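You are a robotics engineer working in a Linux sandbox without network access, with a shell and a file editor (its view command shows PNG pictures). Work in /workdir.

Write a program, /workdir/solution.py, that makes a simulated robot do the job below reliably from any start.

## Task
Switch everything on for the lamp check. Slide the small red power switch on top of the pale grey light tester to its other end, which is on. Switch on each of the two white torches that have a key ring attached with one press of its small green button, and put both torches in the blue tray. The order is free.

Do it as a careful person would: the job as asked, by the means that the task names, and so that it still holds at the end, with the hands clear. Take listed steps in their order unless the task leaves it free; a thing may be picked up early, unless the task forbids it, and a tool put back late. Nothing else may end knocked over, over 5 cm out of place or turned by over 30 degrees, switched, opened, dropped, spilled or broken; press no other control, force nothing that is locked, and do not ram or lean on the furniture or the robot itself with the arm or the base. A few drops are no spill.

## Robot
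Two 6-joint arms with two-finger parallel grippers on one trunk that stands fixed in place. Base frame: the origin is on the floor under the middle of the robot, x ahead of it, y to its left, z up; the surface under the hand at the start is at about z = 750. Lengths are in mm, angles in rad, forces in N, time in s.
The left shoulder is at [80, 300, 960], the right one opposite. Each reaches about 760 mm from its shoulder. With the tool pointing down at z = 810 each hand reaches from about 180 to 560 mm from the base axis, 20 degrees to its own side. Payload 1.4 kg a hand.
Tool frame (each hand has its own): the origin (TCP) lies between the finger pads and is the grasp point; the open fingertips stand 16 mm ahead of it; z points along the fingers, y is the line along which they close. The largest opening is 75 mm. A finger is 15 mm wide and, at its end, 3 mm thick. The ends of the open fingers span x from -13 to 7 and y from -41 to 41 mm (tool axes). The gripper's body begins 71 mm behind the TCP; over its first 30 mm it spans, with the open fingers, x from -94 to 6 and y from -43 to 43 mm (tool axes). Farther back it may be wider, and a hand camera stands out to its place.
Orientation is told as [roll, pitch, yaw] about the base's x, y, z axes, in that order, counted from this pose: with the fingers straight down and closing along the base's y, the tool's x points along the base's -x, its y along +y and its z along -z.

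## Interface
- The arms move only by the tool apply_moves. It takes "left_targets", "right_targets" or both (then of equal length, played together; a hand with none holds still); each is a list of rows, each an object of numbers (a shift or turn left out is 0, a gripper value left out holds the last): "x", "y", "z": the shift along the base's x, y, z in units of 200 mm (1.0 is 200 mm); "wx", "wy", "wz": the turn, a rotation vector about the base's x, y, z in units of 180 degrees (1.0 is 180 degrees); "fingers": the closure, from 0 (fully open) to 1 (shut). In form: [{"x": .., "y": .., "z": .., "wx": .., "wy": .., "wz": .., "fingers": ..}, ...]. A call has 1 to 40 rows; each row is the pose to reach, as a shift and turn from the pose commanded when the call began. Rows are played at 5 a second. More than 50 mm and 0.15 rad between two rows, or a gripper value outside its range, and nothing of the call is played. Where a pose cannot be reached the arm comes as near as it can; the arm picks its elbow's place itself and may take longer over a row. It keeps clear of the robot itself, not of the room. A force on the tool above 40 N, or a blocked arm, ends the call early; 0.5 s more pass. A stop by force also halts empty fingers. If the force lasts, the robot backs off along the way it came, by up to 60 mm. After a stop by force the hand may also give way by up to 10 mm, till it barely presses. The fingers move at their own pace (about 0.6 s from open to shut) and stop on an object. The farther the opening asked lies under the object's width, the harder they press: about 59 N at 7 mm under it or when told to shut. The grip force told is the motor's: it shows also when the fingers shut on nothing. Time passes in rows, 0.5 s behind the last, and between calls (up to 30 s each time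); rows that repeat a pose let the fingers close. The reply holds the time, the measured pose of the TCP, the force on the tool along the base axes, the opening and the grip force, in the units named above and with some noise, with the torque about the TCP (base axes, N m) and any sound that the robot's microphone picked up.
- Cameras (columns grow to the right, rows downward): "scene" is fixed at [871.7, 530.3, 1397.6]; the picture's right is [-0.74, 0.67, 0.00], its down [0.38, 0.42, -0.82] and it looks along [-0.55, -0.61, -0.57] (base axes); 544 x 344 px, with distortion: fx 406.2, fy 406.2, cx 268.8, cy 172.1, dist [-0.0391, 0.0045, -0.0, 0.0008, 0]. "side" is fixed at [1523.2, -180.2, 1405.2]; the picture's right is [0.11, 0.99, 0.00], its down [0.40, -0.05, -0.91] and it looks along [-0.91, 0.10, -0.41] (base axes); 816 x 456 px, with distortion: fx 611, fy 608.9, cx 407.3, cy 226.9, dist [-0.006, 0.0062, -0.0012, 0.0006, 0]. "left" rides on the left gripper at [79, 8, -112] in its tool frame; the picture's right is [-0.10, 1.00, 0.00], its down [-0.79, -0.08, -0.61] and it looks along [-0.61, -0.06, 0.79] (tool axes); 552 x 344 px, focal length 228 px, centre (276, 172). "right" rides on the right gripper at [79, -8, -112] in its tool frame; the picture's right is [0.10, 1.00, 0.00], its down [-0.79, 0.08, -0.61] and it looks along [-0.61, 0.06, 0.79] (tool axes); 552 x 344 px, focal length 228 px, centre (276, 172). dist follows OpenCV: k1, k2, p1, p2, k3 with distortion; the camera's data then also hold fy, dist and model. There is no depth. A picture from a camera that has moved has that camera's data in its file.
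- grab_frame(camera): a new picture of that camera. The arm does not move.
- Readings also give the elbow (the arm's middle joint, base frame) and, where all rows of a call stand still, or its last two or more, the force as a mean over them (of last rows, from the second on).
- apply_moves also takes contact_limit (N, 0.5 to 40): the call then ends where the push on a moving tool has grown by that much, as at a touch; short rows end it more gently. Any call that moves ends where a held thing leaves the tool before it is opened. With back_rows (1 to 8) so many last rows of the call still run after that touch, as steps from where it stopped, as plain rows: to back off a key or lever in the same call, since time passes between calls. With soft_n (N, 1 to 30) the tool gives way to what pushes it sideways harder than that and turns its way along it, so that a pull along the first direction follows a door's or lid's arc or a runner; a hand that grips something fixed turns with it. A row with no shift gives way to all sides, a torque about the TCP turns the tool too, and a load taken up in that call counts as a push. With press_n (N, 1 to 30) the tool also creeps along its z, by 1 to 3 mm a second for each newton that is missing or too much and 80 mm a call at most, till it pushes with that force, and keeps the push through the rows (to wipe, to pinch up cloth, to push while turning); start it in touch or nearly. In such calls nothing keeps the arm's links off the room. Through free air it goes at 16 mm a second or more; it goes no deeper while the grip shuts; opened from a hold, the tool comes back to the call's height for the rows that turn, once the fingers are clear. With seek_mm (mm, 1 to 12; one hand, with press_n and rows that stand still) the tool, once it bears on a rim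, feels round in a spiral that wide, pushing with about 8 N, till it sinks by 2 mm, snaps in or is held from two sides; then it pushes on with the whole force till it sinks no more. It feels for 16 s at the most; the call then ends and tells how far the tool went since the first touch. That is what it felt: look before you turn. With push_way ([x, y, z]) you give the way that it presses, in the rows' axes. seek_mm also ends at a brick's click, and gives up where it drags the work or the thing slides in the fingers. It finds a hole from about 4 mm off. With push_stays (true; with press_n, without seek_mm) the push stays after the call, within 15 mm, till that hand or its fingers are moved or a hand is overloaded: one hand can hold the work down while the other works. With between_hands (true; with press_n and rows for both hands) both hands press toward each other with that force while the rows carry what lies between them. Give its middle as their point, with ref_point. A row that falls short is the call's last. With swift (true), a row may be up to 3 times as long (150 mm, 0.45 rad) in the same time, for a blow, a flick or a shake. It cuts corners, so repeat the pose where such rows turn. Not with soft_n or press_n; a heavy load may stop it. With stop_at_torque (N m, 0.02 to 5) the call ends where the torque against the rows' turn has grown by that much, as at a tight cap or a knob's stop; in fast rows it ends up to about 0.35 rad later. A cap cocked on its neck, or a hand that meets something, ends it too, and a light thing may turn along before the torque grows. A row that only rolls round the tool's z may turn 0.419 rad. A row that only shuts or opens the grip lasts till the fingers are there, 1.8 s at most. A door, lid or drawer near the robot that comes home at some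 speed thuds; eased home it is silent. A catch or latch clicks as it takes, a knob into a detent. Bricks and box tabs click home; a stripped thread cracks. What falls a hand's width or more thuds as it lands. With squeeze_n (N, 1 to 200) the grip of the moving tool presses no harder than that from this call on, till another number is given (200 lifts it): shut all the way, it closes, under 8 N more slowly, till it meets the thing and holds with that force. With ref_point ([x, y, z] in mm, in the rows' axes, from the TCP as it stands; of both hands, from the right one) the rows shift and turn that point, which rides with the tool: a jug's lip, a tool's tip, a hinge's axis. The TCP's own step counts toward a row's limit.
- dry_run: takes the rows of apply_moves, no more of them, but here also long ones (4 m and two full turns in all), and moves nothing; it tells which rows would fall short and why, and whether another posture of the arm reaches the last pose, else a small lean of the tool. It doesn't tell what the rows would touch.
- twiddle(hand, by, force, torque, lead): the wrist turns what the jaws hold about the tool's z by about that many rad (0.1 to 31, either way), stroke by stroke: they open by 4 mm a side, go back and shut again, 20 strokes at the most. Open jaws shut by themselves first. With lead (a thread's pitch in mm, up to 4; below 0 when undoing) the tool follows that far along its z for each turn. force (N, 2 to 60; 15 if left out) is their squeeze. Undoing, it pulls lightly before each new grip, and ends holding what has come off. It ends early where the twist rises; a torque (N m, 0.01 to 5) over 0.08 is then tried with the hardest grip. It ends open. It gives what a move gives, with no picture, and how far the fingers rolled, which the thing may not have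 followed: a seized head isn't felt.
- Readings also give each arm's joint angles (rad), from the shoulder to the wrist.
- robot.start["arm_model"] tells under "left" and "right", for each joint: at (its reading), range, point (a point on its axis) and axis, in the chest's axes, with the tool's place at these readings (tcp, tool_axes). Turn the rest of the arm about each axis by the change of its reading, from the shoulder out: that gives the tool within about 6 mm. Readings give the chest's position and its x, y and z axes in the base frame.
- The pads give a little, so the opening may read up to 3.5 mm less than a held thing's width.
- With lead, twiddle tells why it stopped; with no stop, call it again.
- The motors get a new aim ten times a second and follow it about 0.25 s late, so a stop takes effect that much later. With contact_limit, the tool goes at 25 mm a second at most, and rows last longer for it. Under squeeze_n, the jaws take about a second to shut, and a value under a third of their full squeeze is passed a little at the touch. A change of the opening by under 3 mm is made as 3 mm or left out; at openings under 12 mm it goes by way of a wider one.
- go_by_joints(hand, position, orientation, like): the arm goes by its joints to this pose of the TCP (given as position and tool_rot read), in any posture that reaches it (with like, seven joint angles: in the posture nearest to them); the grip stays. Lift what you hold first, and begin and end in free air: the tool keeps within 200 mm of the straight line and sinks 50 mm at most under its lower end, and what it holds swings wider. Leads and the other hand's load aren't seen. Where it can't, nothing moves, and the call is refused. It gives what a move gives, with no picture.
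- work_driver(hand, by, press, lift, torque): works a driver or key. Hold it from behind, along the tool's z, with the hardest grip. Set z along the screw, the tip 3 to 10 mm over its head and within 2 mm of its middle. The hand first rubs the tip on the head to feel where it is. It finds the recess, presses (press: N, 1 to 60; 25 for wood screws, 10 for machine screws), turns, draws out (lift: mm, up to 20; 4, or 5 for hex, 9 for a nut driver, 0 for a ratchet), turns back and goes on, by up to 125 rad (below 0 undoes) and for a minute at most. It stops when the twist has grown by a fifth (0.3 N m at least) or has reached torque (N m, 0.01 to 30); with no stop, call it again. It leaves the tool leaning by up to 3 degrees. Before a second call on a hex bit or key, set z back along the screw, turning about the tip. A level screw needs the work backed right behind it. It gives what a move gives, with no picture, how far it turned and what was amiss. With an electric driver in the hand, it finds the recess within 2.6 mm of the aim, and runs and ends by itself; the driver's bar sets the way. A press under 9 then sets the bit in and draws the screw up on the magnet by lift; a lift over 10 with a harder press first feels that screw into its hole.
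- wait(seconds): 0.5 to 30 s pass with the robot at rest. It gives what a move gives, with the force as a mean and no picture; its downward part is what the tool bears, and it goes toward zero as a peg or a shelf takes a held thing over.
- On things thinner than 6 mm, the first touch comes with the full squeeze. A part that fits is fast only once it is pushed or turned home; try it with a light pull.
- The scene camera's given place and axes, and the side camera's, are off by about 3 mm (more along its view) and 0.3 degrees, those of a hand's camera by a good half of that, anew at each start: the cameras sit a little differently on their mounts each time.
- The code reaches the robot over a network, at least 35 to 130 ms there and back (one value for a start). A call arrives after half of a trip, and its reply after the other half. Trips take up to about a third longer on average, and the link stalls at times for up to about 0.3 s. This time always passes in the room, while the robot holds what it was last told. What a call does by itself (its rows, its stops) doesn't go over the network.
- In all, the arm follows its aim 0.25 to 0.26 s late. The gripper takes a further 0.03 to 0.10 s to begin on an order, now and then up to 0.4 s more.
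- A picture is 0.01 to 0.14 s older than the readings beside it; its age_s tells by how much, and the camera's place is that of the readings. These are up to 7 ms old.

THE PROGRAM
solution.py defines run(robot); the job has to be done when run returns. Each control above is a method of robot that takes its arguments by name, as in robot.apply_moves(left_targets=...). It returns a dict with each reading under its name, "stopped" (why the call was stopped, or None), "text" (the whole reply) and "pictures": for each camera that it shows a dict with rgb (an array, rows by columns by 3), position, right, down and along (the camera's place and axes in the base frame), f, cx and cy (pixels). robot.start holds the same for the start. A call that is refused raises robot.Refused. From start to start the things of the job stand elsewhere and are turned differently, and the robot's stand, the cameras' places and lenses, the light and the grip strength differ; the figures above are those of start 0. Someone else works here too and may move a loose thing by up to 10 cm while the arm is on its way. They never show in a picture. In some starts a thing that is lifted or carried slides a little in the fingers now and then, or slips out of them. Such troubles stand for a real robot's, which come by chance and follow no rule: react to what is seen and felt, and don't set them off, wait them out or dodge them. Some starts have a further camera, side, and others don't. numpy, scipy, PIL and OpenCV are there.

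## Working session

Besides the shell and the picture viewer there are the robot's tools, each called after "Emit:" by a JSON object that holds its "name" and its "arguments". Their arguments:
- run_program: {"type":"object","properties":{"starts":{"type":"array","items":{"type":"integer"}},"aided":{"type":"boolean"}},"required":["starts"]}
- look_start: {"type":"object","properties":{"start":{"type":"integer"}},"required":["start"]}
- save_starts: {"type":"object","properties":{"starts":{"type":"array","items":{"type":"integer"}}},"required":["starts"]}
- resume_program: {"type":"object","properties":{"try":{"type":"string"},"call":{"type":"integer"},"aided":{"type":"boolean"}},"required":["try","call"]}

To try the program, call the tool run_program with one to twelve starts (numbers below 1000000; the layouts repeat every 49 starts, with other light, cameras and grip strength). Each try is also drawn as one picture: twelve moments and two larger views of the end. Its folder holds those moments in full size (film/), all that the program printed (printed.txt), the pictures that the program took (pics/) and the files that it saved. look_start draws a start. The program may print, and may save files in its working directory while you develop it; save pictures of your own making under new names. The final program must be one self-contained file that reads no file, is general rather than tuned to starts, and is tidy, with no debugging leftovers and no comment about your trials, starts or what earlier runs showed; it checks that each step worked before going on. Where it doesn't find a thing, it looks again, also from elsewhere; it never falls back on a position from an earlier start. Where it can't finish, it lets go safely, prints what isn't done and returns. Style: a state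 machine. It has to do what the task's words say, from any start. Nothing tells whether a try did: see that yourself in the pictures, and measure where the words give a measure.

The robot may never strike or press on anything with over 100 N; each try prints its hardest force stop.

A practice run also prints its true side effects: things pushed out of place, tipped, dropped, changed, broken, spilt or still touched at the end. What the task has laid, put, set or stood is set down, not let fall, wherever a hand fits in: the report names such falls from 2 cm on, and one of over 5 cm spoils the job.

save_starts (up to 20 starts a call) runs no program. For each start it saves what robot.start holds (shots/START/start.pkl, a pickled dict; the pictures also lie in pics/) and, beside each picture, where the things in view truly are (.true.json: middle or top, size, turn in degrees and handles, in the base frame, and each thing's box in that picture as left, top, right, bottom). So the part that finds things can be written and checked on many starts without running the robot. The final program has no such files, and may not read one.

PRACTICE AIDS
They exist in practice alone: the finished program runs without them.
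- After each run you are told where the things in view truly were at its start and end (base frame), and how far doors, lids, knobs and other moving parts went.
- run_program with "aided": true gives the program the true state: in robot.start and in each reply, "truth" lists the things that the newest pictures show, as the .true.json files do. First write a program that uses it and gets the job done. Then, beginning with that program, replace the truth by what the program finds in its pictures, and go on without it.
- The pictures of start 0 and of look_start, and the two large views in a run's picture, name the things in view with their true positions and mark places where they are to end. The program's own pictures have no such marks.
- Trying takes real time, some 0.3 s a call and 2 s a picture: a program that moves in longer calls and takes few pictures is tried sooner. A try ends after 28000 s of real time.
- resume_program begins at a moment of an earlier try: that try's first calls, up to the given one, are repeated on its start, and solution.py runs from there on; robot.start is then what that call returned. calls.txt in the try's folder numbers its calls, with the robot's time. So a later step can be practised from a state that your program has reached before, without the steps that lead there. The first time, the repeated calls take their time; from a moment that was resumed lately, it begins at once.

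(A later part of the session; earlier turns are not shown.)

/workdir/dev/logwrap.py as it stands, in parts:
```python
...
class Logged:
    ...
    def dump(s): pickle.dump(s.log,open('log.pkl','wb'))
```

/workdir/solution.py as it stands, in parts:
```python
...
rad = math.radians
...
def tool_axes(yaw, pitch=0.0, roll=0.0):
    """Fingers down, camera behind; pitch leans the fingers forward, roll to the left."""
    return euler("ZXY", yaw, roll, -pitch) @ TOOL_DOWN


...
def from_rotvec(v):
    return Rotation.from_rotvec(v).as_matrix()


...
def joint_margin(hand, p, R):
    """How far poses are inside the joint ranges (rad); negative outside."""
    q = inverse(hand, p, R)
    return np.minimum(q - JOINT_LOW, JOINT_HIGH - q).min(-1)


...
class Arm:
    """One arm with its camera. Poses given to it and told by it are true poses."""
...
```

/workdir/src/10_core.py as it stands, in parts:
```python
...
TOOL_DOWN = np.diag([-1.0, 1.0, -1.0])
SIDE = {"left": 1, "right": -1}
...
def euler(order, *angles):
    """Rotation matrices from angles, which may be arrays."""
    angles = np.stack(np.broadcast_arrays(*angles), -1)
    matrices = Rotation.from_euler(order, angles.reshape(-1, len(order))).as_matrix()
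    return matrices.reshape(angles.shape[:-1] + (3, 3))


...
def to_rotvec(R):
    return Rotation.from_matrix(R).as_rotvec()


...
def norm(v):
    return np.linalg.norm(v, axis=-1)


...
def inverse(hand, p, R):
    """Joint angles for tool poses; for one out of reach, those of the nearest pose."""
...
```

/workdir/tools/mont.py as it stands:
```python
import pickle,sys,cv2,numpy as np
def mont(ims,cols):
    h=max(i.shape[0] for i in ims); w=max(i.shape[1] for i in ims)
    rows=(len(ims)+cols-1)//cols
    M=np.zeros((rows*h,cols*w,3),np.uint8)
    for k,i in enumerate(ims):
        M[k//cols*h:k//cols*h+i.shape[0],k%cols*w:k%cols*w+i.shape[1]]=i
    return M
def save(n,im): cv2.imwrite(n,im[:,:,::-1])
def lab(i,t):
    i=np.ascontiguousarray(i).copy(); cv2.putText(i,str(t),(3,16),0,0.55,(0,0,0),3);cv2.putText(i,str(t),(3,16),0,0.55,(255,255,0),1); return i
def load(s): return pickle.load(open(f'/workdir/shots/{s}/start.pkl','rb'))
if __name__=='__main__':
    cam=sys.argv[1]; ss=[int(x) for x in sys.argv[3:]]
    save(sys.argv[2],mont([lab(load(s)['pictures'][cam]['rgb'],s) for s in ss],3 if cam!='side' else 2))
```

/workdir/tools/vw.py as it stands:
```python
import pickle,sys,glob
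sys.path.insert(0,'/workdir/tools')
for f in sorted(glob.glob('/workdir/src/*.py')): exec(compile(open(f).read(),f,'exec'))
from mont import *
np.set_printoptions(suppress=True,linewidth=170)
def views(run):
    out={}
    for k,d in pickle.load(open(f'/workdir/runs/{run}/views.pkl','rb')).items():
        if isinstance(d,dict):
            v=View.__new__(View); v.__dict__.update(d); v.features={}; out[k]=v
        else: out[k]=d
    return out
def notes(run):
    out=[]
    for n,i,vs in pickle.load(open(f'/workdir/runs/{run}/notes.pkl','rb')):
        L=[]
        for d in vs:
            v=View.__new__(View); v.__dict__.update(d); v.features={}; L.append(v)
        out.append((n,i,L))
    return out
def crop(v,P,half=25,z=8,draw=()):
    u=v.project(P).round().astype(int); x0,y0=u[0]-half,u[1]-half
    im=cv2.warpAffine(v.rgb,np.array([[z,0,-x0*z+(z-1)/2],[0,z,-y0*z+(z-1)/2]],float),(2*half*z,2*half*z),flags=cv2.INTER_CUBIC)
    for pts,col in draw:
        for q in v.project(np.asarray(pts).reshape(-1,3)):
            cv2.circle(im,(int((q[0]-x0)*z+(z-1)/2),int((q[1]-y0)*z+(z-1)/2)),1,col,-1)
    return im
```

```bash
cd /workdir && sed 's/array//g' runs/019_start49006/dbg.txt | grep -vE 'bear|gone|chart|tester |miss|choose' | cut -c1-190 | tail -n +77; grep chart runs/019_start49006/dbg.txt; python - <<'E'
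exec(open('/workdir/tools/vw.py').read())
ims=[]
N=notes('019_start26'); V={i:vs[0] for n,i,vs in N if n!='survey'}
ims.append(V[88].rgb)
N=notes('019_start49006')
print([(n,i,[int(getattr(v,'located',2)) for v in vs]) for n,i,vs in N if i<70 or i>200])
E
```

```text
[335] pick
   sight [400.9  51.8 750. ] 131.5 fit 0.97 contrast 0.78 ring 0.78 slot 0.3 glow 2.48 True 209
   sight [400.9  51.8 750. ] 131.5 fit 0.97 contrast 0.61 ring 0.59 slot 0.26 glow 1.87 True 216
   gripped 30.9 19.8
   gauge [0. 0. 0.] 0.0 0.97 True 218
[351] carry
   to [ 590.5 -152.   754. ] -30 0.95
   tray None [ 564. -130.  875.] True 221
Trouble: the tray is not where it was
[359] recover
   lowered [3.2 1.2 7.4] 30.9
[383] survey
      cand [412.  44. 750.] 132 0.76 0.43 True
      cand [ 534. -116.  750.] 90 0.44 0.24 True
    [(([539.6, 301.6, 750. ]), -1.9), (([ 558.7, -134.3,  750. ]), -30.0), (([411.8,  43.5, 750. ]), 131.7), (([ 533.7, -116.4,  754. ]), 89.8)] [True, True]
   plan pick right [180.   0.  -0.] ease 0.3
Trouble: the torch is not where it was
[421] recover
[424] survey
      cand [605. -50. 750.] 90 0.33 0.55 True
      cand [602. -49. 750.] 91 0.29 0.52 True
      cand [479. 110. 750.] 131 0.28 0.4 True
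      cand [411.  43. 750.] 131 0.33 0.42 True
      cand [412.  43. 750.] 132 0.46 0.41 True
      cand [411.  43. 750.] 131 0.46 0.41 True
      cand [412.  43. 750.] 131 0.35 0.39 True
      cand [604. -50. 750.] 90 0.28 0.22 True
    [(([539. , 301.6, 750. ]), -1.7)] []
[543] finish
Not done: 2 of the torches not found
chart scene 2 (array([-8.3, -0.8, -2.1]), array([-0.25, -0.14,  0.35]))
chart side 2 (array([-6.3, -4.9, -0.6]), array([-0.12, -0.27,  0.01]))
[('left', 2, [1]), ('left', 4, [1]), ('right', 7, [1]), ('right', 9, [1]), ('right', 11, [1]), ('survey', 14, [1, 1, 1, 1, 1, 2, 2]), ('left', 16, [1]), ('left', 20, [1]), ('left', 27, [1]), ('left', 45, [1]), ('right', 48, [0]), ('right', 52, [1]), ('right', 54, [1]), ('right', 56, [1]), ('left', 59, [1]), ('left', 61, [1]), ('survey', 64, [1, 1, 1, 1, 1, 2, 2]), ('right', 66, [1]), ('left', 69, [1]), ('right', 204, [1]), ('right', 209, [1]), ('right', 216, [1]), ('right', 218, [1]), ('right', 221, [1]), ('right', 239, [1]), ('right', 241, [1]), ('right', 243, [1]), ('left', 246, [1]), ('left', 248, [1]), ('survey', 251, [1, 1, 1, 1, 1, 2, 2]), ('right', 253, [1]), ('right', 257, [1]), ('right', 259, [1]), ('right', 261, [1]), ('left', 264, [1]), ('left', 266, [1]), ('survey', 269, [1, 1, 1, 1, 1, 2, 2]), ('left', 271, [1]), ('left', 273, [1]), ('left', 275, [1]), ('right', 278, [1]), ('right', 280, [1]), ('right', 282, [1]), ('survey', 285, [1, 1, 1, 1, 1, 1, 1, 1, 1, 1, 1, 2, 2]), ('left', 287, [1]), ('left', 289, [1]), ('left', 291, [1]), ('right', 294, [1]), ('right', 296, [1]), ('right', 298, [1]), ('survey', 301, [1, 1, 1, 1, 1, 1, 1, 1, 1, 1, 1, 1, 2, 2]), ('left', 303, [1]), ('left', 305, [1]), ('right', 308, [1]), ('right', 310, [1]), ('survey', 313, [1, 1, 1, 1, 1, 1, 1, 1, 1, 1, 2, 2])]
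```

```bash
cd /workdir && cat > tools/offs.py <<'E'
import sys
exec(open('/workdir/tools/vw.py').read())
run=sys.argv[1]; a=int(sys.argv[2]); b=int(sys.argv[3])
N=notes(run); L=pickle.load(open(f'/workdir/runs/{run}/log.pkl','rb'))
for n,i,vs in N:
    if n=='survey' or not a<=i<=b: continue
    o=[x[2] for x in L[:i] if n+'_position' in x[2] and (x[0]=='start' or n+'_targets' in x[1])][-1]
    r,p_,y=o[n+'_tool_rot']; R=euler('ZYX',y,p_,r)@TOOL_DOWN; p=np.array(o[n+'_position'])
    v=vs[0]
    print(i,n,int(v.located),'read',p.round(),'shift',(v.tool[0]-p).round(1),'twist',np.degrees(to_rotvec(v.tool[1]@R.T)).round(1),'q',inverse(n,p,R).round(2))
E
python tools/offs.py 019_start49006 0 70; python tools/offs.py 019_start49006 215 290; python - <<'E'
exec(open('/workdir/tools/vw.py').read())
V={i:vs[0] for n,i,vs in notes('019_start26') if n!='survey'}
W={i:vs[0] for n,i,vs in notes('019_start49006') if n!='survey'}
ims=[V[88].rgb,W[48].rgb,W[221].rgb,W[253].rgb]
cv2.imwrite('/workdir/v/a.png',np.vstack([np.hstack(ims[:2]),np.hstack(ims[2:])])[...,::-1])
E
```

```text
2 left 1 read [373. 122. 909.] shift [ 2.   9.9 -2.2] twist [3.  3.5 0.9] q [-0.5   0.42  1.59  1.02  0.03 -0.23]
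4 left 1 read [503. 119. 917.] shift [-0.7  6.2 -5.8] twist [2.6 4.1 0.8] q [-0.38  0.7   1.12  0.99  0.   -0.11]
7 right 1 read [ 372. -120.  908.] shift [  3.1 -14.7  -0.9] twist [-1.   5.9 -0.2] q [ 0.53  0.43  1.58  1.03 -0.08  0.26]
9 right 1 read [ 502. -114.  915.] shift [  0.4 -11.6  -6.7] twist [-0.8  5.9  0.2] q [ 0.41  0.68  1.17  0.95 -0.06  0.13]
11 right 1 read [ 538. -128.  923.] shift [ 44.4  47.3 -32.8] twist [-2.2 11.3  0.1] q [ 0.35  1.    0.55  1.32 -0.03  0.03]
16 left 1 read [590. 266. 894.] shift [-2.6  2.5 -7.3] twist [0.7 4.7 1.2] q [-0.05  0.85  0.97  0.89 -0.04 -0.02]
20 left 1 read [583. 269. 864.] shift [-2.5  1.8 -7.2] twist [0.7 4.7 1. ] q [-0.06  0.83  1.13  0.75  0.01 -0.04]
27 left 1 read [592. 269. 838.] shift [-2.5  0.2 -7.5] twist [0.7 4.7 0.9] q [-0.06  0.9   1.11  0.7   0.01 -0.04]
45 left 1 read [591. 271. 884.] shift [-3.   0.3 -8. ] twist [0.7 4.8 0.9] q [-0.05  0.87  0.96  0.89  0.01 -0.04]
48 right 0 read [413.  88. 874.] shift [ 44.4  47.3 -32.8] twist [-2.2 11.3  0.1] q [ 0.87  0.87  1.02  0.93  0.08 -0.92]
52 right 1 read [ 330. -167.  950.] shift [  2.2 -11.1  -3.7] twist [-0.8  6.   0.3] q [ 0.46  0.05  1.88  0.96 -0.06  0.18]
54 right 1 read [ 501. -116.  927.] shift [ -0.1 -11.3  -6.9] twist [-0.7  5.9  0.2] q [ 0.4   0.67  1.14  0.98 -0.06  0.13]
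56 right 1 read [ 544. -127.  929.] shift [ 43.5  47.1 -34.5] twist [-2.3 11.4  0.2] q [ 0.35  1.    0.53  1.31 -0.03  0.03]
59 left 1 read [375. 119. 921.] shift [ 2.3  9.8 -2.2] twist [3.1 3.5 0.9] q [-0.51  0.4   1.56  1.04  0.04 -0.23]
61 left 1 read [501. 120. 919.] shift [-0.3  6.3 -5.7] twist [2.5 4.1 0.7] q [-0.38  0.69  1.13  1.    0.01 -0.11]
66 right 1 read [415.  88. 874.] shift [  9.  -22.4  -7.5] twist [-3.4  4.6 -0.2] q [ 0.87  0.87  1.01  0.94  0.08 -0.93]
69 left 1 read [458. 131. 838.] shift [ 0.7 10.7 -3.8] twist [2.8 3.5 0.9] q [-0.43  0.64  1.53  0.81 -0.16  1.05]
216 right 1 read [408.  57. 771.] shift [  6.6 -19.8  -3.9] twist [-2.8  4.8 -0.3] q [ 0.78  0.97  1.22  0.83  0.32 -1.52]
218 right 1 read [408.  57. 772.] shift [  6.8 -19.9  -3.8] twist [-2.8  4.8 -0.3] q [ 0.78  0.97  1.22  0.84  0.32 -1.52]
221 right 1 read [ 564. -120.  874.] shift [ 0.6 -9.4  1.7] twist [-2.2  8.2  0.9] q [ 0.36  0.94  0.88  1.   -0.24  0.84]
239 right 1 read [ 373. -109.  910.] shift [  1.8 -12.9  -2.8] twist [-1.3  5.7  0.1] q [ 0.54  0.36  1.66  0.92 -0.05  0.27]
241 right 1 read [ 501. -116.  917.] shift [ -0.1 -11.5  -6.8] twist [-0.7  5.9  0.2] q [ 0.4   0.67  1.18  0.94 -0.06  0.13]
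243 right 1 read [ 536. -127.  923.] shift [ 44.7  47.3 -32.7] twist [-2.3 11.3  0. ] q [ 0.35  1.    0.56  1.32 -0.03  0.04]
246 left 1 read [368. 106. 923.] shift [ 2.4  9.9 -1.8] twist [3.1 3.5 0.9] q [-0.53  0.4   1.56  1.05 -0.02 -0.24]
248 left 1 read [499. 119. 918.] shift [-0.4  5.7 -5.6] twist [2.5 4.1 0.8] q [-0.38  0.69  1.14  0.99 -0.01 -0.11]
253 right 1 read [370. -12. 872.] shift [73.8 47.7 -4.6] twist [-2.   5.4 -0.2] q [ 0.68  0.48  1.66  0.82 -0.09  1.51]
257 right 1 read [ 301. -165.  920.] shift [68.4 54.3 -2.1] twist [-1.   5.6 -0.1] q [ 0.5   0.05  1.99  0.93 -0.03  0.23]
259 right 1 read [ 434. -185.  916.] shift [66.7 58.1 -6.4] twist [-0.   5.9  0.2] q [ 0.31  0.33  1.69  0.78 -0.03  0.03]
261 right 1 read [ 463. -201.  914.] shift [66.2 58.7 -3.8] twist [0.3 5.9 0.1] q [ 0.26  0.54  1.39  1.   -0.02 -0.06]
264 left 1 read [374. 114. 922.] shift [ 2.6 10.1 -2.1] twist [3.1 3.5 0.9] q [-0.51  0.4   1.57  1.03  0.01 -0.23]
266 left 1 read [502. 119. 918.] shift [-0.3  6.2 -5.8] twist [2.6 4.1 0.9] q [-0.38  0.7   1.12  0.99  0.   -0.11]
271 left 1 read [342. 256. 903.] shift [-0.2  3.4 -0.5] twist [1.3 4.2 0.9] q [-0.12  0.2   1.91  0.97 -0.03 -0.11]
273 left 1 read [477. 284. 917.] shift [-2.  -0.8 -4.1] twist [0.7 4.4 0.8] q [-0.03  0.48  1.46  0.92 -0.02 -0.02]
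275 left 1 read [453.  61. 909.] shift [ 2.1 10.8 -5.5] twist [3.2 3.3 1.1] q [-0.56  0.66  1.22  0.97  0.01  0.07]
278 right 1 read [ 275. -320.  903.] shift [66.9 68.  -2.6] twist [ 2.4  5.3 -0.3] q [-0.08 -0.1   2.21  0.93  0.01 -0.08]
280 right 1 read [ 409. -355.  918.] shift [65.7 69.8 -7.3] twist [2.7 5.5 0.2] q [-0.14  0.22  1.82  0.8   0.01 -0.15]
282 right 1 read [ 384. -131.  909.] shift [69.3 51.6 -4.7] twist [-1.1  5.6 -0.1] q [ 0.52  0.3   1.76  0.81 -0.06 -0.11]
287 left 1 read [326.  50. 902.] shift [ 5.1 14.  -2.9] twist [4.1 2.6 0.8] q [-0.77  0.41  1.63  0.95 -0.03  0.29]
289 left 1 read [433. 174. 905.] shift [-0.5  4.2 -3. ] twist [1.8 4.1 0.6] q [-0.26  0.45  1.55  0.98  0.04 -0.85]
```

View /workdir/v/a.png

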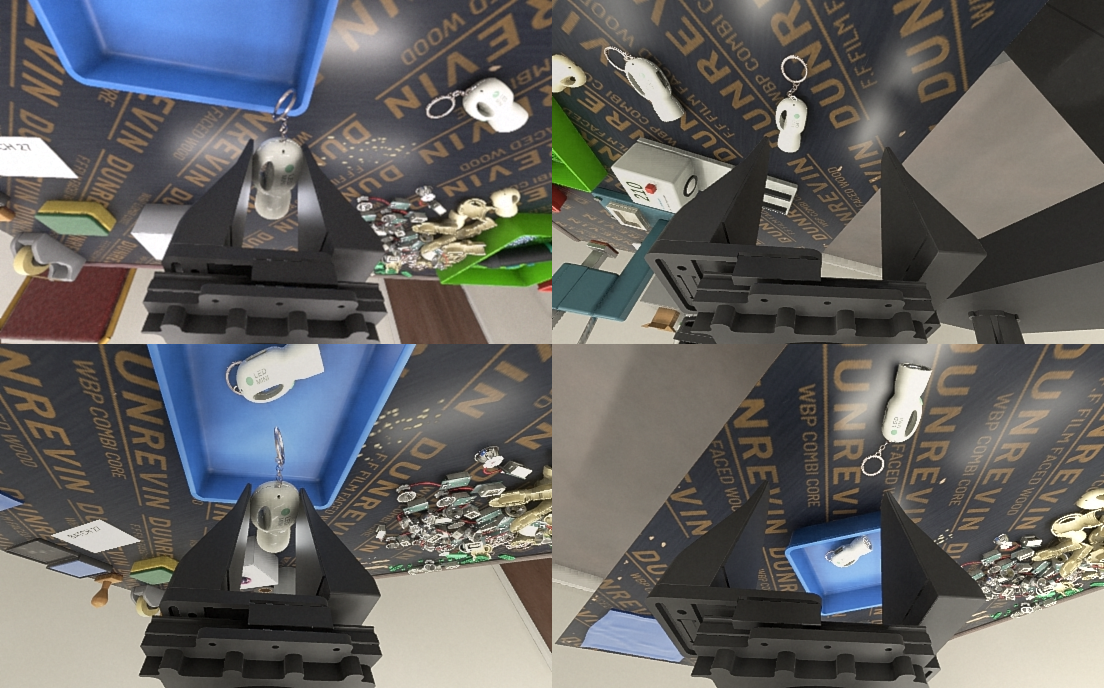

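```bash
cd /workdir && cat > tools/offstat.py <<'E'
import sys
exec(open('/workdir/tools/vw.py').read())
D=[]
for d in sorted(glob.glob('/workdir/runs/01[789]_start*')):
    run=d.split('/')[-1]
    N=notes(run); L=pickle.load(open(d+'/log.pkl','rb'))
    last={h:L[0][2] for h in SIDE}; R_={}
    for i,x in enumerate(L):
        for h in SIDE:
            if h+'_targets' in x[1]: last[h]=x[2]
        R_[i]=dict(last)
    rows=[]
    for n,i,vs in N:
        if n=='survey': continue
        o=R_[i][n]; r,p_,y=o[n+'_tool_rot']; R=euler('ZYX',y,p_,r)@TOOL_DOWN; p=np.array(o[n+'_position']); v=vs[0]
        rows.append(dict(run=run,i=i,hand=n,ok=v.located,p=p,R=R,tp=v.tool[0],tR=v.tool[1],s=v.tool[0]-p,t=np.degrees(to_rotvec(v.tool[1]@R.T))))
    D+=rows
    ok=[r for r in rows if r['ok']]
    j=[max(norm(a['s']-b['s']) for a,b in zip(x,x[1:])) for x in ([r for r in ok if r['hand']==h] for h in SIDE)]
    jt=[max(norm(a['t']-b['t']) for a,b in zip(x,x[1:])) for x in ([r for r in ok if r['hand']==h] for h in SIDE)]
    print(run,len(rows),'unloc',[r['i'] for r in rows if not r['ok']],'shift',round(max(norm(r['s']) for r in ok)),'z',np.round([min(r['s'][2] for r in ok),max(r['s'][2] for r in ok)]),'twist',round(max(norm(r['t']) for r in ok),1),'jump',round(max(j)),round(max(jt),1))
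pickle.dump(D,open('/workdir/v/offs.pkl','wb'))
E
python tools/offstat.py
```

```text
017_start1 41 unloc [] shift 10 z [-5.  0.] twist 2.7 jump 5 1.4
017_start11 56 unloc [] shift 10 z [-7.  3.] twist 2.9 jump 12 2.8
017_start14 56 unloc [] shift 15 z [-11.  -1.] twist 6.2 jump 18 4.1
017_start17 100 unloc [] shift 7 z [-1.  3.] twist 4.1 jump 6 1.7
017_start21 40 unloc [] shift 11 z [-6.  2.] twist 2.3 jump 6 1.4
017_start27 40 unloc [] shift 9 z [-5.  2.] twist 4.8 jump 12 3.5
017_start3 62 unloc [114, 116] shift 9 z [-4.  1.] twist 3.0 jump 7 1.8
017_start4 48 unloc [] shift 7 z [-7.  1.] twist 4.6 jump 5 1.5
018_start10 46 unloc [] shift 14 z [-9. -0.] twist 4.7 jump 15 3.2
018_start12 40 unloc [] shift 8 z [-2. -0.] twist 3.9 jump 13 1.7
018_start13 40 unloc [] shift 10 z [-3.  0.] twist 3.7 jump 12 2.8
018_start15 39 unloc [] shift 7 z [-4.  1.] twist 3.8 jump 8 2.3
018_start16 46 unloc [] shift 14 z [-2.  6.] twist 10.5 jump 16 6.4
018_start17 55 unloc [] shift 8 z [-1.  5.] twist 4.1 jump 5 1.2
018_start18 47 unloc [] shift 13 z [-6. 10.] twist 5.2 jump 9 2.3
018_start19 42 unloc [] shift 19 z [-8.  0.] twist 7.9 jump 19 3.8
018_start20 41 unloc [] shift 4 z [-3.  0.] twist 2.3 jump 4 1.4
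018_start5 47 unloc [] shift 13 z [-6. -1.] twist 4.0 jump 13 2.5
018_start6 48 unloc [] shift 72 z [-38.  -0.] twist 12.5 jump 81 7.0
018_start9 52 unloc [] shift 12 z [-6.  1.] twist 3.1 jump 7 2.2
019_start22 42 unloc [] shift 13 z [-7. -0.] twist 4.4 jump 11 2.0
019_start23 43 unloc [83] shift 13 z [-7.  2.] twist 3.6 jump 9 2.0
019_start24 44 unloc [] shift 16 z [-8. -1.] twist 4.0 jump 13 2.7
019_start25 42 unloc [] shift 12 z [-6. -0.] twist 5.1 jump 14 3.8
019_start26 47 unloc [] shift 12 z [-3.  2.] twist 6.1 jump 9 3.1
019_start28 143 unloc [324, 383] shift 4 z [-3.  1.] twist 2.7 jump 5 1.6
019_start29 42 unloc [109] shift 9 z [-6. -1.] twist 3.6 jump 9 3.0
019_start343002 49 unloc [4, 222] shift 23 z [-4. 15.] twist 9.6 jump 18 3.3
019_start49006 76 unloc [48] shift 96 z [-35.   2.] twist 11.7 jump 82 6.9
019_start4917 50 unloc [] shift 9 z [-2.  6.] twist 4.4 jump 6 1.3
019_start735000 48 unloc [] shift 13 z [-8.  1.] twist 3.3 jump 7 1.3
019_start98009 42 unloc [] shift 15 z [-9.  0.] twist 3.1 jump 8 1.9
```

```bash
cd /workdir && sed 's/array//g' runs/019_start28/dbg.txt | grep -vE 'bear|gone|chart|tester |choose' | cut -c1-150 | head -90
```

```text
/workdir/runs/019_start28
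      cand [514.  29. 750.] 88 0.68 1.0 False
      cand [389.  -4. 750.] -103 0.66 0.93 False
[0] survey
      cand [390.  -3. 750.] -103 0.71 1.0 True
      cand [515.  30. 750.] 88 0.68 1.0 True
    [(([490.1, 199.9, 750. ]), -0.3), (([ 492.8, -180.9,  750. ]), -101.5), (([390. ,  -3.4, 750. ]), -103.1), (([515. ,  29.8, 750. ]), 87.8)] [False
[32] slide
   miss [-0.4 -2.2  0. ] [-0.1  0.  -0.4]
   plan press left [8. 0. 8.] ease 0.3
   sight [389.9  -4.  750. ] -103.1 fit 0.97 contrast 0.84 ring 1.0 slot 0.37 glow 1.18 True 44
[84] press
   sight [389.8  -3.8 750. ] -103.0 fit 0.95 contrast 0.8 ring 1.0 slot 0.42 glow 1.13 True 49
   sight [389.8  -3.6 750. ] -103.1 fit 0.95 contrast 0.79 ring 1.0 slot 0.39 glow 1.33 True 56
   miss [ 0.  -0.7 -0.3] [0.1 0.1 0.2]
   >> 57 apply_moves ['heard: click']
   pressed 29.0 7.3
   sight [389.2  -3.1 750. ] -105.0 fit 0.95 contrast 0.79 ring 0.86 slot 0.37 glow 2.73 True 59
   plan pick right [180.   0.  10.] ease 0.3
   sight [389.1  -3.1 750. ] -105.0 fit 1.0 contrast 0.83 ring 1.0 slot 0.42 glow 1.04 True 64
[116] pick
   sight [389.2  -3.1 750. ] -104.9 fit 0.95 contrast 0.77 ring 1.0 slot 0.33 glow 1.09 True 69
   sight [389.1  -2.9 750. ] -104.8 fit 0.98 contrast 0.69 ring 1.0 slot 0.16 glow 1.22 True 76
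   miss [ 0.8 -0.1 -1.8] [-0.1  0.1 -0.2]
   gripped 31.1 17.1
   gauge [0.1 0.  0. ] 0.1 0.95 True 78
[132] carry
   to [ 499.9 -145.6  754. ] 124 0.95
   tray (([ 492.2, -180.5,  750. ]), -101.6, 0.91, ([0.86, 0.46])) [ 503. -146.  868.] True 81
   gauge [0.  0.1 0. ] -0.0 1.0 True 83
[143] set_down
   lowered [0.1 1.  1.4] 31.1
   sight [ 500.2 -145.7  754. ] 122.4 fit 0.92 contrast 0.8 ring 0.03 slot 0.29 glow 1.15 True 96
   plan pick right [-0.  0. 33.] ease 0.3
   sight [514.7  29.4 750. ] 87.2 fit 0.93 contrast 0.79 ring 0.99 slot 0.33 glow 0.99 True 100
[168] pick
   sight [514.7  29.4 750. ] 87.2 fit 0.93 contrast 0.63 ring 0.91 slot 0.31 glow 1.06 True 105
   sight [514.7  29.4 750. ] 87.2 fit 0.93 contrast 0.32 ring 0.96 slot 0.33 glow 1.05 True 112
   miss [-1.5  1.4 -1.3] [-0.1  0.2 -0.1]
   gripped 31.1 17.4
   gauge [0. 0. 0.] 0.0 0.93 True 114
[183] carry
   to [350. -25. 750.] 0 0.24
   >> 115 apply_moves ["right hand out of reach, approached as far as the arm can: row 20 (row 20: the arm would meet the robot's body; short by 7.0 m
   gauge [0. 0. 0.] 0.0 0.0 True 117
[190] set_down
   >> 127 apply_moves ["right hand out of reach, approached as far as the arm can: row 4 (row 4: the arm can't take that pose from this posture; short
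   lowered [127.7 117.7   3.1] 31.1
   >> 129 apply_moves ["right hand out of reach, approached as far as the arm can: row 1 (row 1: the arm can't take that pose from this posture; short
Trouble: the torch is not where it was
[210] recover
[213] survey
      cand [479. 102. 750.] 22 0.72 0.42 False
      cand [ 502. -145.  750.] 123 0.6 0.13 True
      cand [479. 103. 750.] 21 0.58 0.43 False
      cand [479. 103. 750.] 21 0.51 0.4 False
      cand [776. 178. 750.] 176 0.29 0.15 False
      cand [479. 102. 750.] 22 0.72 0.53 False
      cand [ 503. -144.  750.] 122 0.6 0.33 True
    [(([489.9, 199.6, 750. ]), -0.1), (([ 492.9, -181. ,  750. ]), 78.6), (([479. , 101.9, 750. ]), 21.7), (([ 503. , -144.5,  754. ]), 121.5)] [False
   plan press left [8. 0. 8.] ease 0.3
   sight [478.7 102.3 750. ] 21.3 fit 0.99 contrast 0.79 ring 0.65 slot 0.4 glow 1.01 True 168
[283] press
   sight [478.6 102.2 750. ] 21.6 fit 1.0 contrast 0.66 ring 0.69 slot 0.42 glow 1.0 True 172
   sight [478.6 102.2 750. ] 21.5 fit 0.91 contrast 0.56 ring 0.51 slot 0.39 glow 1.05 True 179
   miss [-1.7  0.6 -2.7] [-0.   0.   0.2]
   sight [478.6 102.2 750. ] 21.4 fit 0.85 contrast 0.56 ring 0.59 slot 0.37 glow 1.04 True 186
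   miss [-1.4  0.6 -2.3] [0.  0.1 0.1]
   sight [478.5 102.2 750. ] 21.5 fit 0.88 contrast 0.56 ring 0.61 slot 0.38 glow 1.06 True 193
   miss [-0.2 -0.1  0.4] [ 0.   0.  -0.1]
   >> 194 apply_moves ['heard: click']
   pressed 29.7 5.0
   sight [477.2 103.3 750. ] 20.1 fit 0.9 contrast 0.55 ring 0.52 slot 0.38 glow 2.45 True 196
   plan pick right [-0.  0. 27.] ease 0.3
   sight [477.5 103.5 750. ] 20.2 fit 0.94 contrast 0.67 ring 0.39 slot 0.31 glow 1.03 True 201
[327] pick
   sight [477.5 103.5 750. ] 20.2 fit 0.94 contrast 0.41 ring 0.22 slot 0.3 glow 1.59 True 206
   sight [477.5 103.5 750. ] 20.2 fit 0.94 contrast 0.45 ring 0.29 slot 0.37 glow 1.38 True 213
   miss [-10.2  -1.3  -0.8] [-2.7  4.8  1.8]
   sight [477.5 103.5 750. ] 20.2 fit 0.94 contrast 0.45 ring 0.29 slot 0.35 glow 1.41 True 220
   miss [-10.2  -1.4  -0.8] [-2.6  4.4  1.8]
   sight [477.5 103.5 750. ] 20.2 fit 0.94 contrast 0.44 ring 0.22 slot 0.35 glow 1.44 True 227
   miss [-10.3  -1.5  -1.1] [-2.   4.2  1.6]
   sight [477.5 103.5 750. ] 20.2 fit 0.94 contrast 0.44 ring 0.22 slot 0.36 glow 1.45 True 234
   miss [-10.   -1.3  -0.8] [-2.5  4.2  2. ]
   sight [477.5 103.5 750. ] 20.2 fit 0.94 contrast 0.44 ring 0.21 slot 0.35 glow 1.46 True 241
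   miss [-10.1  -1.3  -0.8] [-2.5  3.9  1.7]
Trouble: the hand did not get into its place
[372] recover
[374] survey
```

```bash
cd /workdir && grep -h 'out of reach' runs/01[6-9]_start*/dbg.txt | cut -c1-420 | head -12; echo; grep -c 'out of reach' runs/01[6-9]_start*/dbg.txt | grep -v ':0'; python - <<'E'
exec(open('/workdir/tools/vw.py').read())
L=pickle.load(open('/workdir/runs/019_start28/log.pkl','rb'))
for i in list(range(113,131))+[210,211,212,217,218,219]:
    n,k,o=L[i]
    if n!='apply_moves': continue
    r=k['right_targets'][-1]
    print(i,len(k['right_targets']),np.round([r['x']*200,r['y']*200,r['z']*200],0),np.round([r['wx']*180,r['wy']*180,r['wz']*180],1),'->',o['right_position'],o['right_joint angles'],o['right_elbow'],o['right_ft_force'])
E
sed 's/array//g' runs/019_start28/dbg.txt | grep -E 'plan|Trouble|   to |lowered|>>|^    \[' | cut -c1-150 | tail -n +17 | head -50
```

```text
   >> 115 apply_moves ["right hand out of reach, approached as far as the arm can: row 20 (row 20: the arm would meet the robot's body; short by 7.0 mm and 0.052 rad)"]
   >> 127 apply_moves ["right hand out of reach, approached as far as the arm can: row 4 (row 4: the arm can't take that pose from this posture; short by 4.0 mm and 0.035 rad)"]
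   >> 129 apply_moves ["right hand out of reach, approached as far as the arm can: row 1 (row 1: the arm can't take that pose from this posture; short by 3.0 mm and 0.052 rad)"]

runs/019_start28/dbg.txt:3
113 6 [0. 0. 0.] [0. 0. 0.] -> [513.9, 11.3, 768.2] [0.518, 1.105, 0.0, 1.018, 0.693, 1.089, -0.955] [282.1, -173.0, 1079.1] [-2.0, 0.4, 0.3]
115 24 [-228.  -33.   29.] [  1.1  -0.1 -87.3] -> [307.8, -8.1, 785.0] [0.948, 0.504, 0.0, 2.035, 0.265, 1.913, 0.644] [146.2, -180.0, 1191.1] [1.8, 2.4, -1.5]
116 8 [ 45.  -0. -12.] [-0.  0.  0.] -> [353.0, -6.4, 779.9] [0.86, 0.588, 0.0, 1.93, 0.236, 1.892, 0.559] [168.9, -174.0, 1179.9] [-2.6, -3.1, 1.5]
118 3 [-8. -1. -0.] [-3.5  3.8 -0.5] -> [346.5, -8.6, 779.9] [0.864, 0.623, 0.0, 1.847, 0.38, 1.883, 0.572] [173.0, -167.9, 1174.0] [-2.3, -2.7, -0.2]
119 3 [4. 6. 1.] [ 1.4 -1.1 -0. ] -> [349.6, -4.0, 780.8] [0.864, 0.628, 0.0, 1.836, 0.368, 1.881, 0.572] [174.0, -166.9, 1173.8] [-1.8, -2.9, 0.8]
120 3 [0. 0. 0.] [0. 0. 0.] -> [349.7, -4.0, 780.8] [0.864, 0.628, 0.0, 1.836, 0.368, 1.881, 0.572] [174.0, -166.9, 1173.8] [-2.6, -2.6, 0.9]
121 5 [22. 12. -6.] [-3.5  6.  11.3] -> [373.2, 10.2, 776.7] [0.824, 0.764, 0.0, 1.595, 0.518, 1.778, 0.354] [198.2, -151.0, 1150.1] [-4.2, -2.7, 1.2]
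122 5 [-22. -12.  -7.] [  3.5  -6.  -11.3] -> [358.4, 5.6, 769.5] [0.86, 0.667, 0.0, 1.831, 0.293, 1.876, 0.576] [179.0, -161.1, 1167.1] [4.0, 2.9, 0.4]
123 6 [31. 21. -5.] [-1.5  4.6 11.1] -> [380.9, 20.5, 770.2] [0.826, 0.791, 0.0, 1.578, 0.473, 1.772, 0.358] [201.0, -147.0, 1146.0] [-3.8, -3.6, 3.3]
124 5 [17. 23.  6.] [  1.5  -4.6 -11.1] -> [398.3, 41.8, 770.4] [0.845, 0.857, 0.0, 1.464, 0.497, 1.866, 0.552] [206.0, -135.9, 1133.0] [-2.8, -4.3, 1.0]
125 5 [23. 13. -5.] [-2.8  6.  11.5] -> [421.2, 57.8, 771.5] [0.817, 1.021, 0.0, 1.129, 0.716, 1.768, 0.344] [227.9, -121.0, 1098.1] [-4.8, -4.7, 2.0]
126 6 [17. 26.  6.] [  2.8  -6.  -11.6] -> [439.8, 81.7, 772.5] [0.836, 1.091, 0.0, 1.002, 0.723, 1.866, 0.552] [230.1, -111.0, 1082.0] [-4.0, -4.7, 0.6]
127 5 [24. 14. -4.] [-2.7  5.9 11.2] -> [459.6, 95.7, 771.7] [0.813, 1.421, 0.0, 0.335, 1.096, 1.778, 0.37] [252.9, -96.2, 999.1] [-5.0, -4.2, 2.0]
128 4 [0. 0. 0.] [0. 0. 0.] -> [459.5, 96.2, 772.1] [0.815, 1.419, 0.0, 0.335, 1.094, 1.78, 0.37] [253.1, -95.1, 1000.0] [2.0, 1.9, -0.6]
129 6 [10. 13. 26.] [-2.3  4.3  9.9] -> [459.5, 96.2, 772.1] [0.815, 1.419, 0.0, 0.337, 1.094, 1.78, 0.37] [253.1, -95.1, 1000.0] [1.7, 1.5, 1.1]
130 3 [ 4. -4.  1.] [-0.2  0.2 -0. ] -> [461.1, 95.4, 772.4] [0.812, 1.408, 0.0, 0.358, 1.08, 1.775, 0.365] [253.0, -96.8, 1003.0] [2.0, 3.0, -1.4]
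210 3 [-0.  0.  0.] [ 0.  -0.   0.1] -> [452.4, 92.4, 768.8] [0.808, 1.155, 0.0, 0.89, 0.731, 1.744, 0.38] [241.3, -111.0, 1067.1] [-1.2, 0.6, 10.2]
211 3 [-0.  0.  0.] [-0.   0.   0.1] -> [452.3, 92.5, 768.8] [0.808, 1.152, 0.0, 0.895, 0.726, 1.744, 0.38] [239.9, -111.0, 1067.1] [-1.2, 1.2, 9.6]
212 4 [-12.  -8. -10.] [-2.6  5.1  2.6] -> [452.6, 92.6, 768.6] [0.805, 1.201, 0.0, 0.792, 0.81, 1.728, 0.361] [245.1, -108.0, 1054.8] [-8.2, -6.8, 7.6]
217 3 [ 0. -1.  0.] [ 0.  -0.  -0.1] -> [452.4, 92.5, 768.9] [0.808, 1.152, 0.0, 0.897, 0.724, 1.747, 0.38] [240.0, -111.1, 1068.1] [-1.2, -0.1, 8.6]
218 3 [ 0. -0.  0.] [ 0.   0.  -0.1] -> [452.4, 92.5, 768.8] [0.808, 1.152, 0.0, 0.897, 0.724, 1.747, 0.38] [239.9, -110.8, 1067.1] [-5.9, -3.7, 9.5]
219 4 [-14.  -6. -10.] [-2.7  5.   2.8] -> [452.6, 92.6, 768.6] [0.806, 1.192, 0.0, 0.812, 0.794, 1.731, 0.361] [244.0, -109.2, 1057.9] [-7.7, -7.2, 7.9]
   plan pick right [-0.  0. 27.] ease 0.3
Trouble: the hand did not get into its place
    [(([490.1, 199.6, 750. ]), -0.1), (([ 493. , -180.6,  750. ]), -101.6), (([477.8, 103.2, 750. ]), 20.6), (([ 502. , -145.1,  754. ]), 122.3)] [Tru
   plan pick right [-0.  0. 27.] ease 0.3
Trouble: the hand did not get into its place
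    [(([489.9, 199.5, 750. ]), -0.1), (([ 492.9, -180.8,  750. ]), -101.6), (([478. , 103.1, 750. ]), 21.2), (([ 501.9, -145. ,  754. ]), 122.4)] [Tru
   plan pick right [ 0. 25. 38.] ease 0.3
Trouble: the hand did not get into its place
    [(([490.1, 199.5, 750. ]), -0.1), (([ 493. , -180.8,  750. ]), -101.5), (([478. , 103.1, 750. ]), 21.1), (([ 501.9, -145.1,  754. ]), 122.1)] [Tru
   plan pick right [-30.   0.  38.] ease 0.3
Trouble: the torch is not where it was
    [(([490.1, 199.5, 750. ]), -0.2), (([ 492.8, -180.8,  750. ]), 78.5), (([477.9, 103.2, 750. ]), 20.8), (([ 501.9, -145.1,  754. ]), 122.6)] [True,
   plan pick left [-0.  0. 10.] ease 0.3
   to [350.   0. 750.] 0 0.25
   lowered [-0.5 -2.5  2.2] 31.1
   plan pick right [-0.  0. -0.] ease 0.3
Trouble: the hand did not get into its place
    [(([490. , 199.6, 750. ]), -0.3), (([ 492.9, -180.9,  750. ]), 78.5), (([352.1,   1. , 750. ]), 0.1), (([ 502., -145.,  754.]), 122.6)] [True, Tru
   plan pick right [-0.  0. -0.] ease 0.3
Trouble: the hand did not get into its place
    [(([490.1, 199.5, 750. ]), -0.1), (([ 493. , -180.7,  750. ]), -101.6), (([352.1,   0.9, 750. ]), 0.1), (([ 502.1, -145. ,  754. ]), 122.4)] [True
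   plan pick right [-0.  0. -0.] ease 0.3
Trouble: the hand did not get into its place
    [(([490. , 199.6, 750. ]), -0.1), (([ 493. , -180.8,  750. ]), -101.6), (([352.1,   1.1, 750. ]), -0.2), (([ 502. , -145.1,  754. ]), 122.4)] [Tru
   plan pick right [-30.   0.  10.] ease 0.3
Trouble: the hand did not get into its place
    [(([490.1, 199.5, 750. ]), -0.1), (([ 493., -181.,  750.]), -101.5), (([351.5,   1.7, 750. ]), 0.9), (([ 501.9, -145.1,  754. ]), 122.4)] [True, T
   plan pick right [-15.   0.  38.] ease 0.3
Trouble: the torch is not where it was
```

```bash
cd /workdir && python - <<'E'
exec(open('/workdir/tools/vw.py').read())
L=pickle.load(open('/workdir/runs/019_start28/log.pkl','rb'))
n,k,o=L[115]; rows=k['right_targets']
f=lambda r:(np.array([r['x'],r['y'],r['z']])*200,from_rotvec(np.array([r['wx'],r['wy'],r['wz']])*np.pi))
for i in (17,18,19,20):
    (p,R),(p1,R1)=f(rows[i]),f(rows[-1]); print(i+1,(p-p1).round(1),np.degrees(to_rotvec(R@R1.T)).round(1))
print({a:b for a,b in o.items() if not a.startswith(('left','chest'))})
E
cp solution.py solution_dev_019.py
cat > dev/probe_body.py <<'E'

import pickle
def run(robot):
    arm=Arm(robot,'right',None); out=[]
    p0,R0=arm.aim
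    def row(p,R): return dict(zip(("x","y","z","wx","wy","wz"),np.r_[(p-p0)/200,to_rotvec(R@R0.T)/math.pi].tolist()))
    first=True
    for y in (-300,-200,-100,0,100):
      for z in (770,860):
        for pitch in (-15,10,38):
          for dyaw in (-90,-45,0,45,90):
            for roll in (0,):
              xs=np.arange(420,150,-8.)
              P=np.c_[xs,0*xs+y,0*xs+z]; az=np.arctan2(y+300,xs-60)
              R=np.broadcast_to(tool_axes(math.atan2(y+300,260)+rad(dyaw),rad(pitch),rad(roll)),(len(xs),3,3))
              ok=joint_margin('right',P,R)>0
              if not ok.any(): continue
              P,R=P[ok],R[ok]
              try: t=robot.dry_run(right_targets=[row(p,r) for p,r in zip(P,R)])['text']
              except robot.Refused as e: t='REFUSED '+str(e)
              out.append((P,R,t))
              if len(out)<4: print(len(P),t[:600])
    pickle.dump(out,open('probe.pkl','wb'))
E
cat src/*.py dev/probe_body.py > solution.py
```

```text
18 [36.7 20.9 -6.2] [-5.   7.9 17.5]
19 [26.6 16.5 -7.6] [-4.1  6.1 13. ]
20 [17.1 11.5 -9.4] [-3.   4.3  8.5]
21 [8.2 6.  0. ] [-1.6  2.2  4.2]
{'stopped': None, 'text': "time: 188.2\nleft_position: [396.5, 293.0, 882.3]\nleft_tool_rot: [-0.033, 0.042, -0.032]\nleft_ft_force: [-0.1, -0.5, 0.4]\nleft_ft_torque: [0.04, 0.01, 0.02]\nleft_width: 74.9\nleft_finger_force: 0.0\nleft_joint angles: [0.007, 0.51, 0.0, 1.583, 1.093, 1.538, -0.024]\nleft_elbow: [209.1, 298.9, 1189.9]\nright_position: [307.8, -8.1, 785.0]\nright_tool_rot: [-0.063, -0.471, 0.26]\nright_ft_force: [1.8, 2.4, -1.5]\nright_ft_torque: [-0.03, 0.03, 0.05]\nright_width: 31.1\nright_finger_force: 17.5\nright_joint angles: [0.948, 0.504, 0.0, 2.035, 0.265, 1.913, 0.644]\nright_elbow: [146.2, -180.0, 1191.1]\nright hand out of reach, approached as far as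 the arm can: row 20 (row 20: the arm would meet the robot's body; short by 7.0 mm and 0.052 rad)\nright joints allow a turn about the tool's z of: [0.0, -2.793]\nchest position: [0.2, 0.1, 960.0]\nchest axes: [[1.0, 0.0, 0.0], [0.0, 1.0, 0.0], [0.0, 0.0, 1.0]]", 'time': 188.2, 'right_position': [307.8, -8.1, 785.0], 'right_tool_rot': [-0.063, -0.471, 0.26], 'right_ft_force': [1.8, 2.4, -1.5], 'right_ft_torque': [-0.03, 0.03, 0.05], 'right_width': 31.1, 'right_finger_force': 17.5, 'right_joint angles': [0.948, 0.504, 0.0, 2.035, 0.265, 1.913, 0.644], 'right_elbow': [146.2, -180.0, 1191.1], 'right hand out of reach, approached as far as the arm can': "row 20 (row 20: the arm would meet the robot's body; short by 7.0 mm and 0.052 rad)", "right joints allow a turn about the tool's z of": [0.0, -2.793]}
```

Emit:
{"name": "run_program", "arguments": {"starts": [28]}}

```text
start 28: the program ran to its end; ended at 7 s after 147 calls; force stops 0; side effects: none; picture: runs/020_start28/film.png
truly, at the start (base frame, mm): tester power slider middle [547.0, 171.0, 817.0], slid to 0.0 (shut 0.0, open 10.0); torch middle [389.0, -4.0, 762.0], turned -103.0 degrees; blue parts tray middle [493.0, -180.0, 770.0], turned 168.0 degrees; torch middle [515.0, 30.0, 762.0], turned 88.0 degrees; light tester middle [490.0, 200.0, 781.0], turned -90.0 degrees; press lever middle [639.0, 462.0, 1002.0], turned to -0.0 degrees (shut 0.0, open 100.0); press ram middle [690.0, 420.0, 910.0], slid to -0.0 (shut 0.0, open 52.0); mating upper half middle [670.0, 88.0, 757.0], turned 41.0 degrees; screw jar middle [560.0, 610.0, 780.0], turned 90.0 degrees; torch middle [640.0, 570.0, 762.0], turned 159.0 degrees; light module middle [681.0, -70.0, 755.0], turned -96.0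 degrees; hair tie middle [767.0, -412.0, 811.0], turned 90.0 degrees; steel parts dish middle [400.0, 670.0, 767.0], turned 90.0 degrees; light module middle [720.0, -109.0, 755.0], turned -80.0 degrees; tuck box lid middle [770.0, -420.0, 804.0], turned to -0.0 degrees (shut 0.0, open 150.0); lower shell middle [685.0, 49.0, 757.0], turned 71.0 degrees
truly, at the end (base frame, mm): tester power slider middle [547.0, 171.0, 817.0], slid to 0.0 (shut 0.0, open 10.0); torch middle [389.0, -4.0, 762.0], turned -103.0 degrees; blue parts tray middle [493.0, -180.0, 770.0], turned 168.0 degrees; torch middle [515.0, 30.0, 762.0], turned 88.0 degrees; light tester middle [490.0, 200.0, 781.0], turned -90.0 degrees; press lever middle [639.0, 462.0, 1002.0], turned to -0.0 degrees (shut 0.0, open 100.0); press ram middle [690.0, 420.0, 910.0], slid to -0.0 (shut 0.0, open 52.0); mating upper half middle [670.0, 88.0, 757.0], turned 41.0 degrees; screw jar middle [560.0, 610.0, 780.0], turned 90.0 degrees; torch middle [640.0, 570.0, 762.0], turned 159.0 degrees; light module middle [681.0, -70.0, 755.0], turned -96.0 degrees; hair tie middle [767.0, -412.0, 811.0], turned 90.0 degrees; steel parts dish middle [400.0, 670.0, 767.0], turned 90.0 degrees; light module middle [720.0, -109.0, 755.0], turned -80.0 degrees; tuck box lid middle [770.0, -420.0, 804.0], turned to -0.0 degrees (shut 0.0, open 150.0); lower shell middle [685.0, 49.0, 757.0], turned 71.0 degrees
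truly, parts that move: tester power slider slides from 0 (shut) to 10 (open) mm: 0 at the start, 0 to 0 on the way, 0 at the end; press lever turns from 0 (shut) to 100 (open) degrees: -0 at the start, -0 to -0 on the way, -0 at the end; press ram slides from 0 (shut) to 52 (open) mm: -0 at the start, -0 to -0 on the way, -0 at the end; tuck box lid turns from 0 (shut) to 150 (open) degrees: -0 at the start, -0 to -0 on the way, -0 at the end
28 right hand would fall short: row 26, 27, 28 (row 26: the arm would meet the robot's body; short by 7.0 mm and 0.0 rad; no clear posture reaches the last pose from here; it does with the tool turned by [0.0, 0.506, 0.14] rad about the base axes)
34 right hand would fall short: row 29, 30, 31, 32, 33, 34 (row 29: the arm would meet the robot's body; short by 6.0 mm and 0.0 rad; no clear posture reaches the last pose from here)
34 right hand would fall short: row 33, 34 (row 33: the arm would meet the robot's body; short by 7.0 mm and 0.0 rad; no clear posture reaches the last pose from here; it does with the tool turned by [0.0, 0.524, 0.0] rad about the base axes)
```

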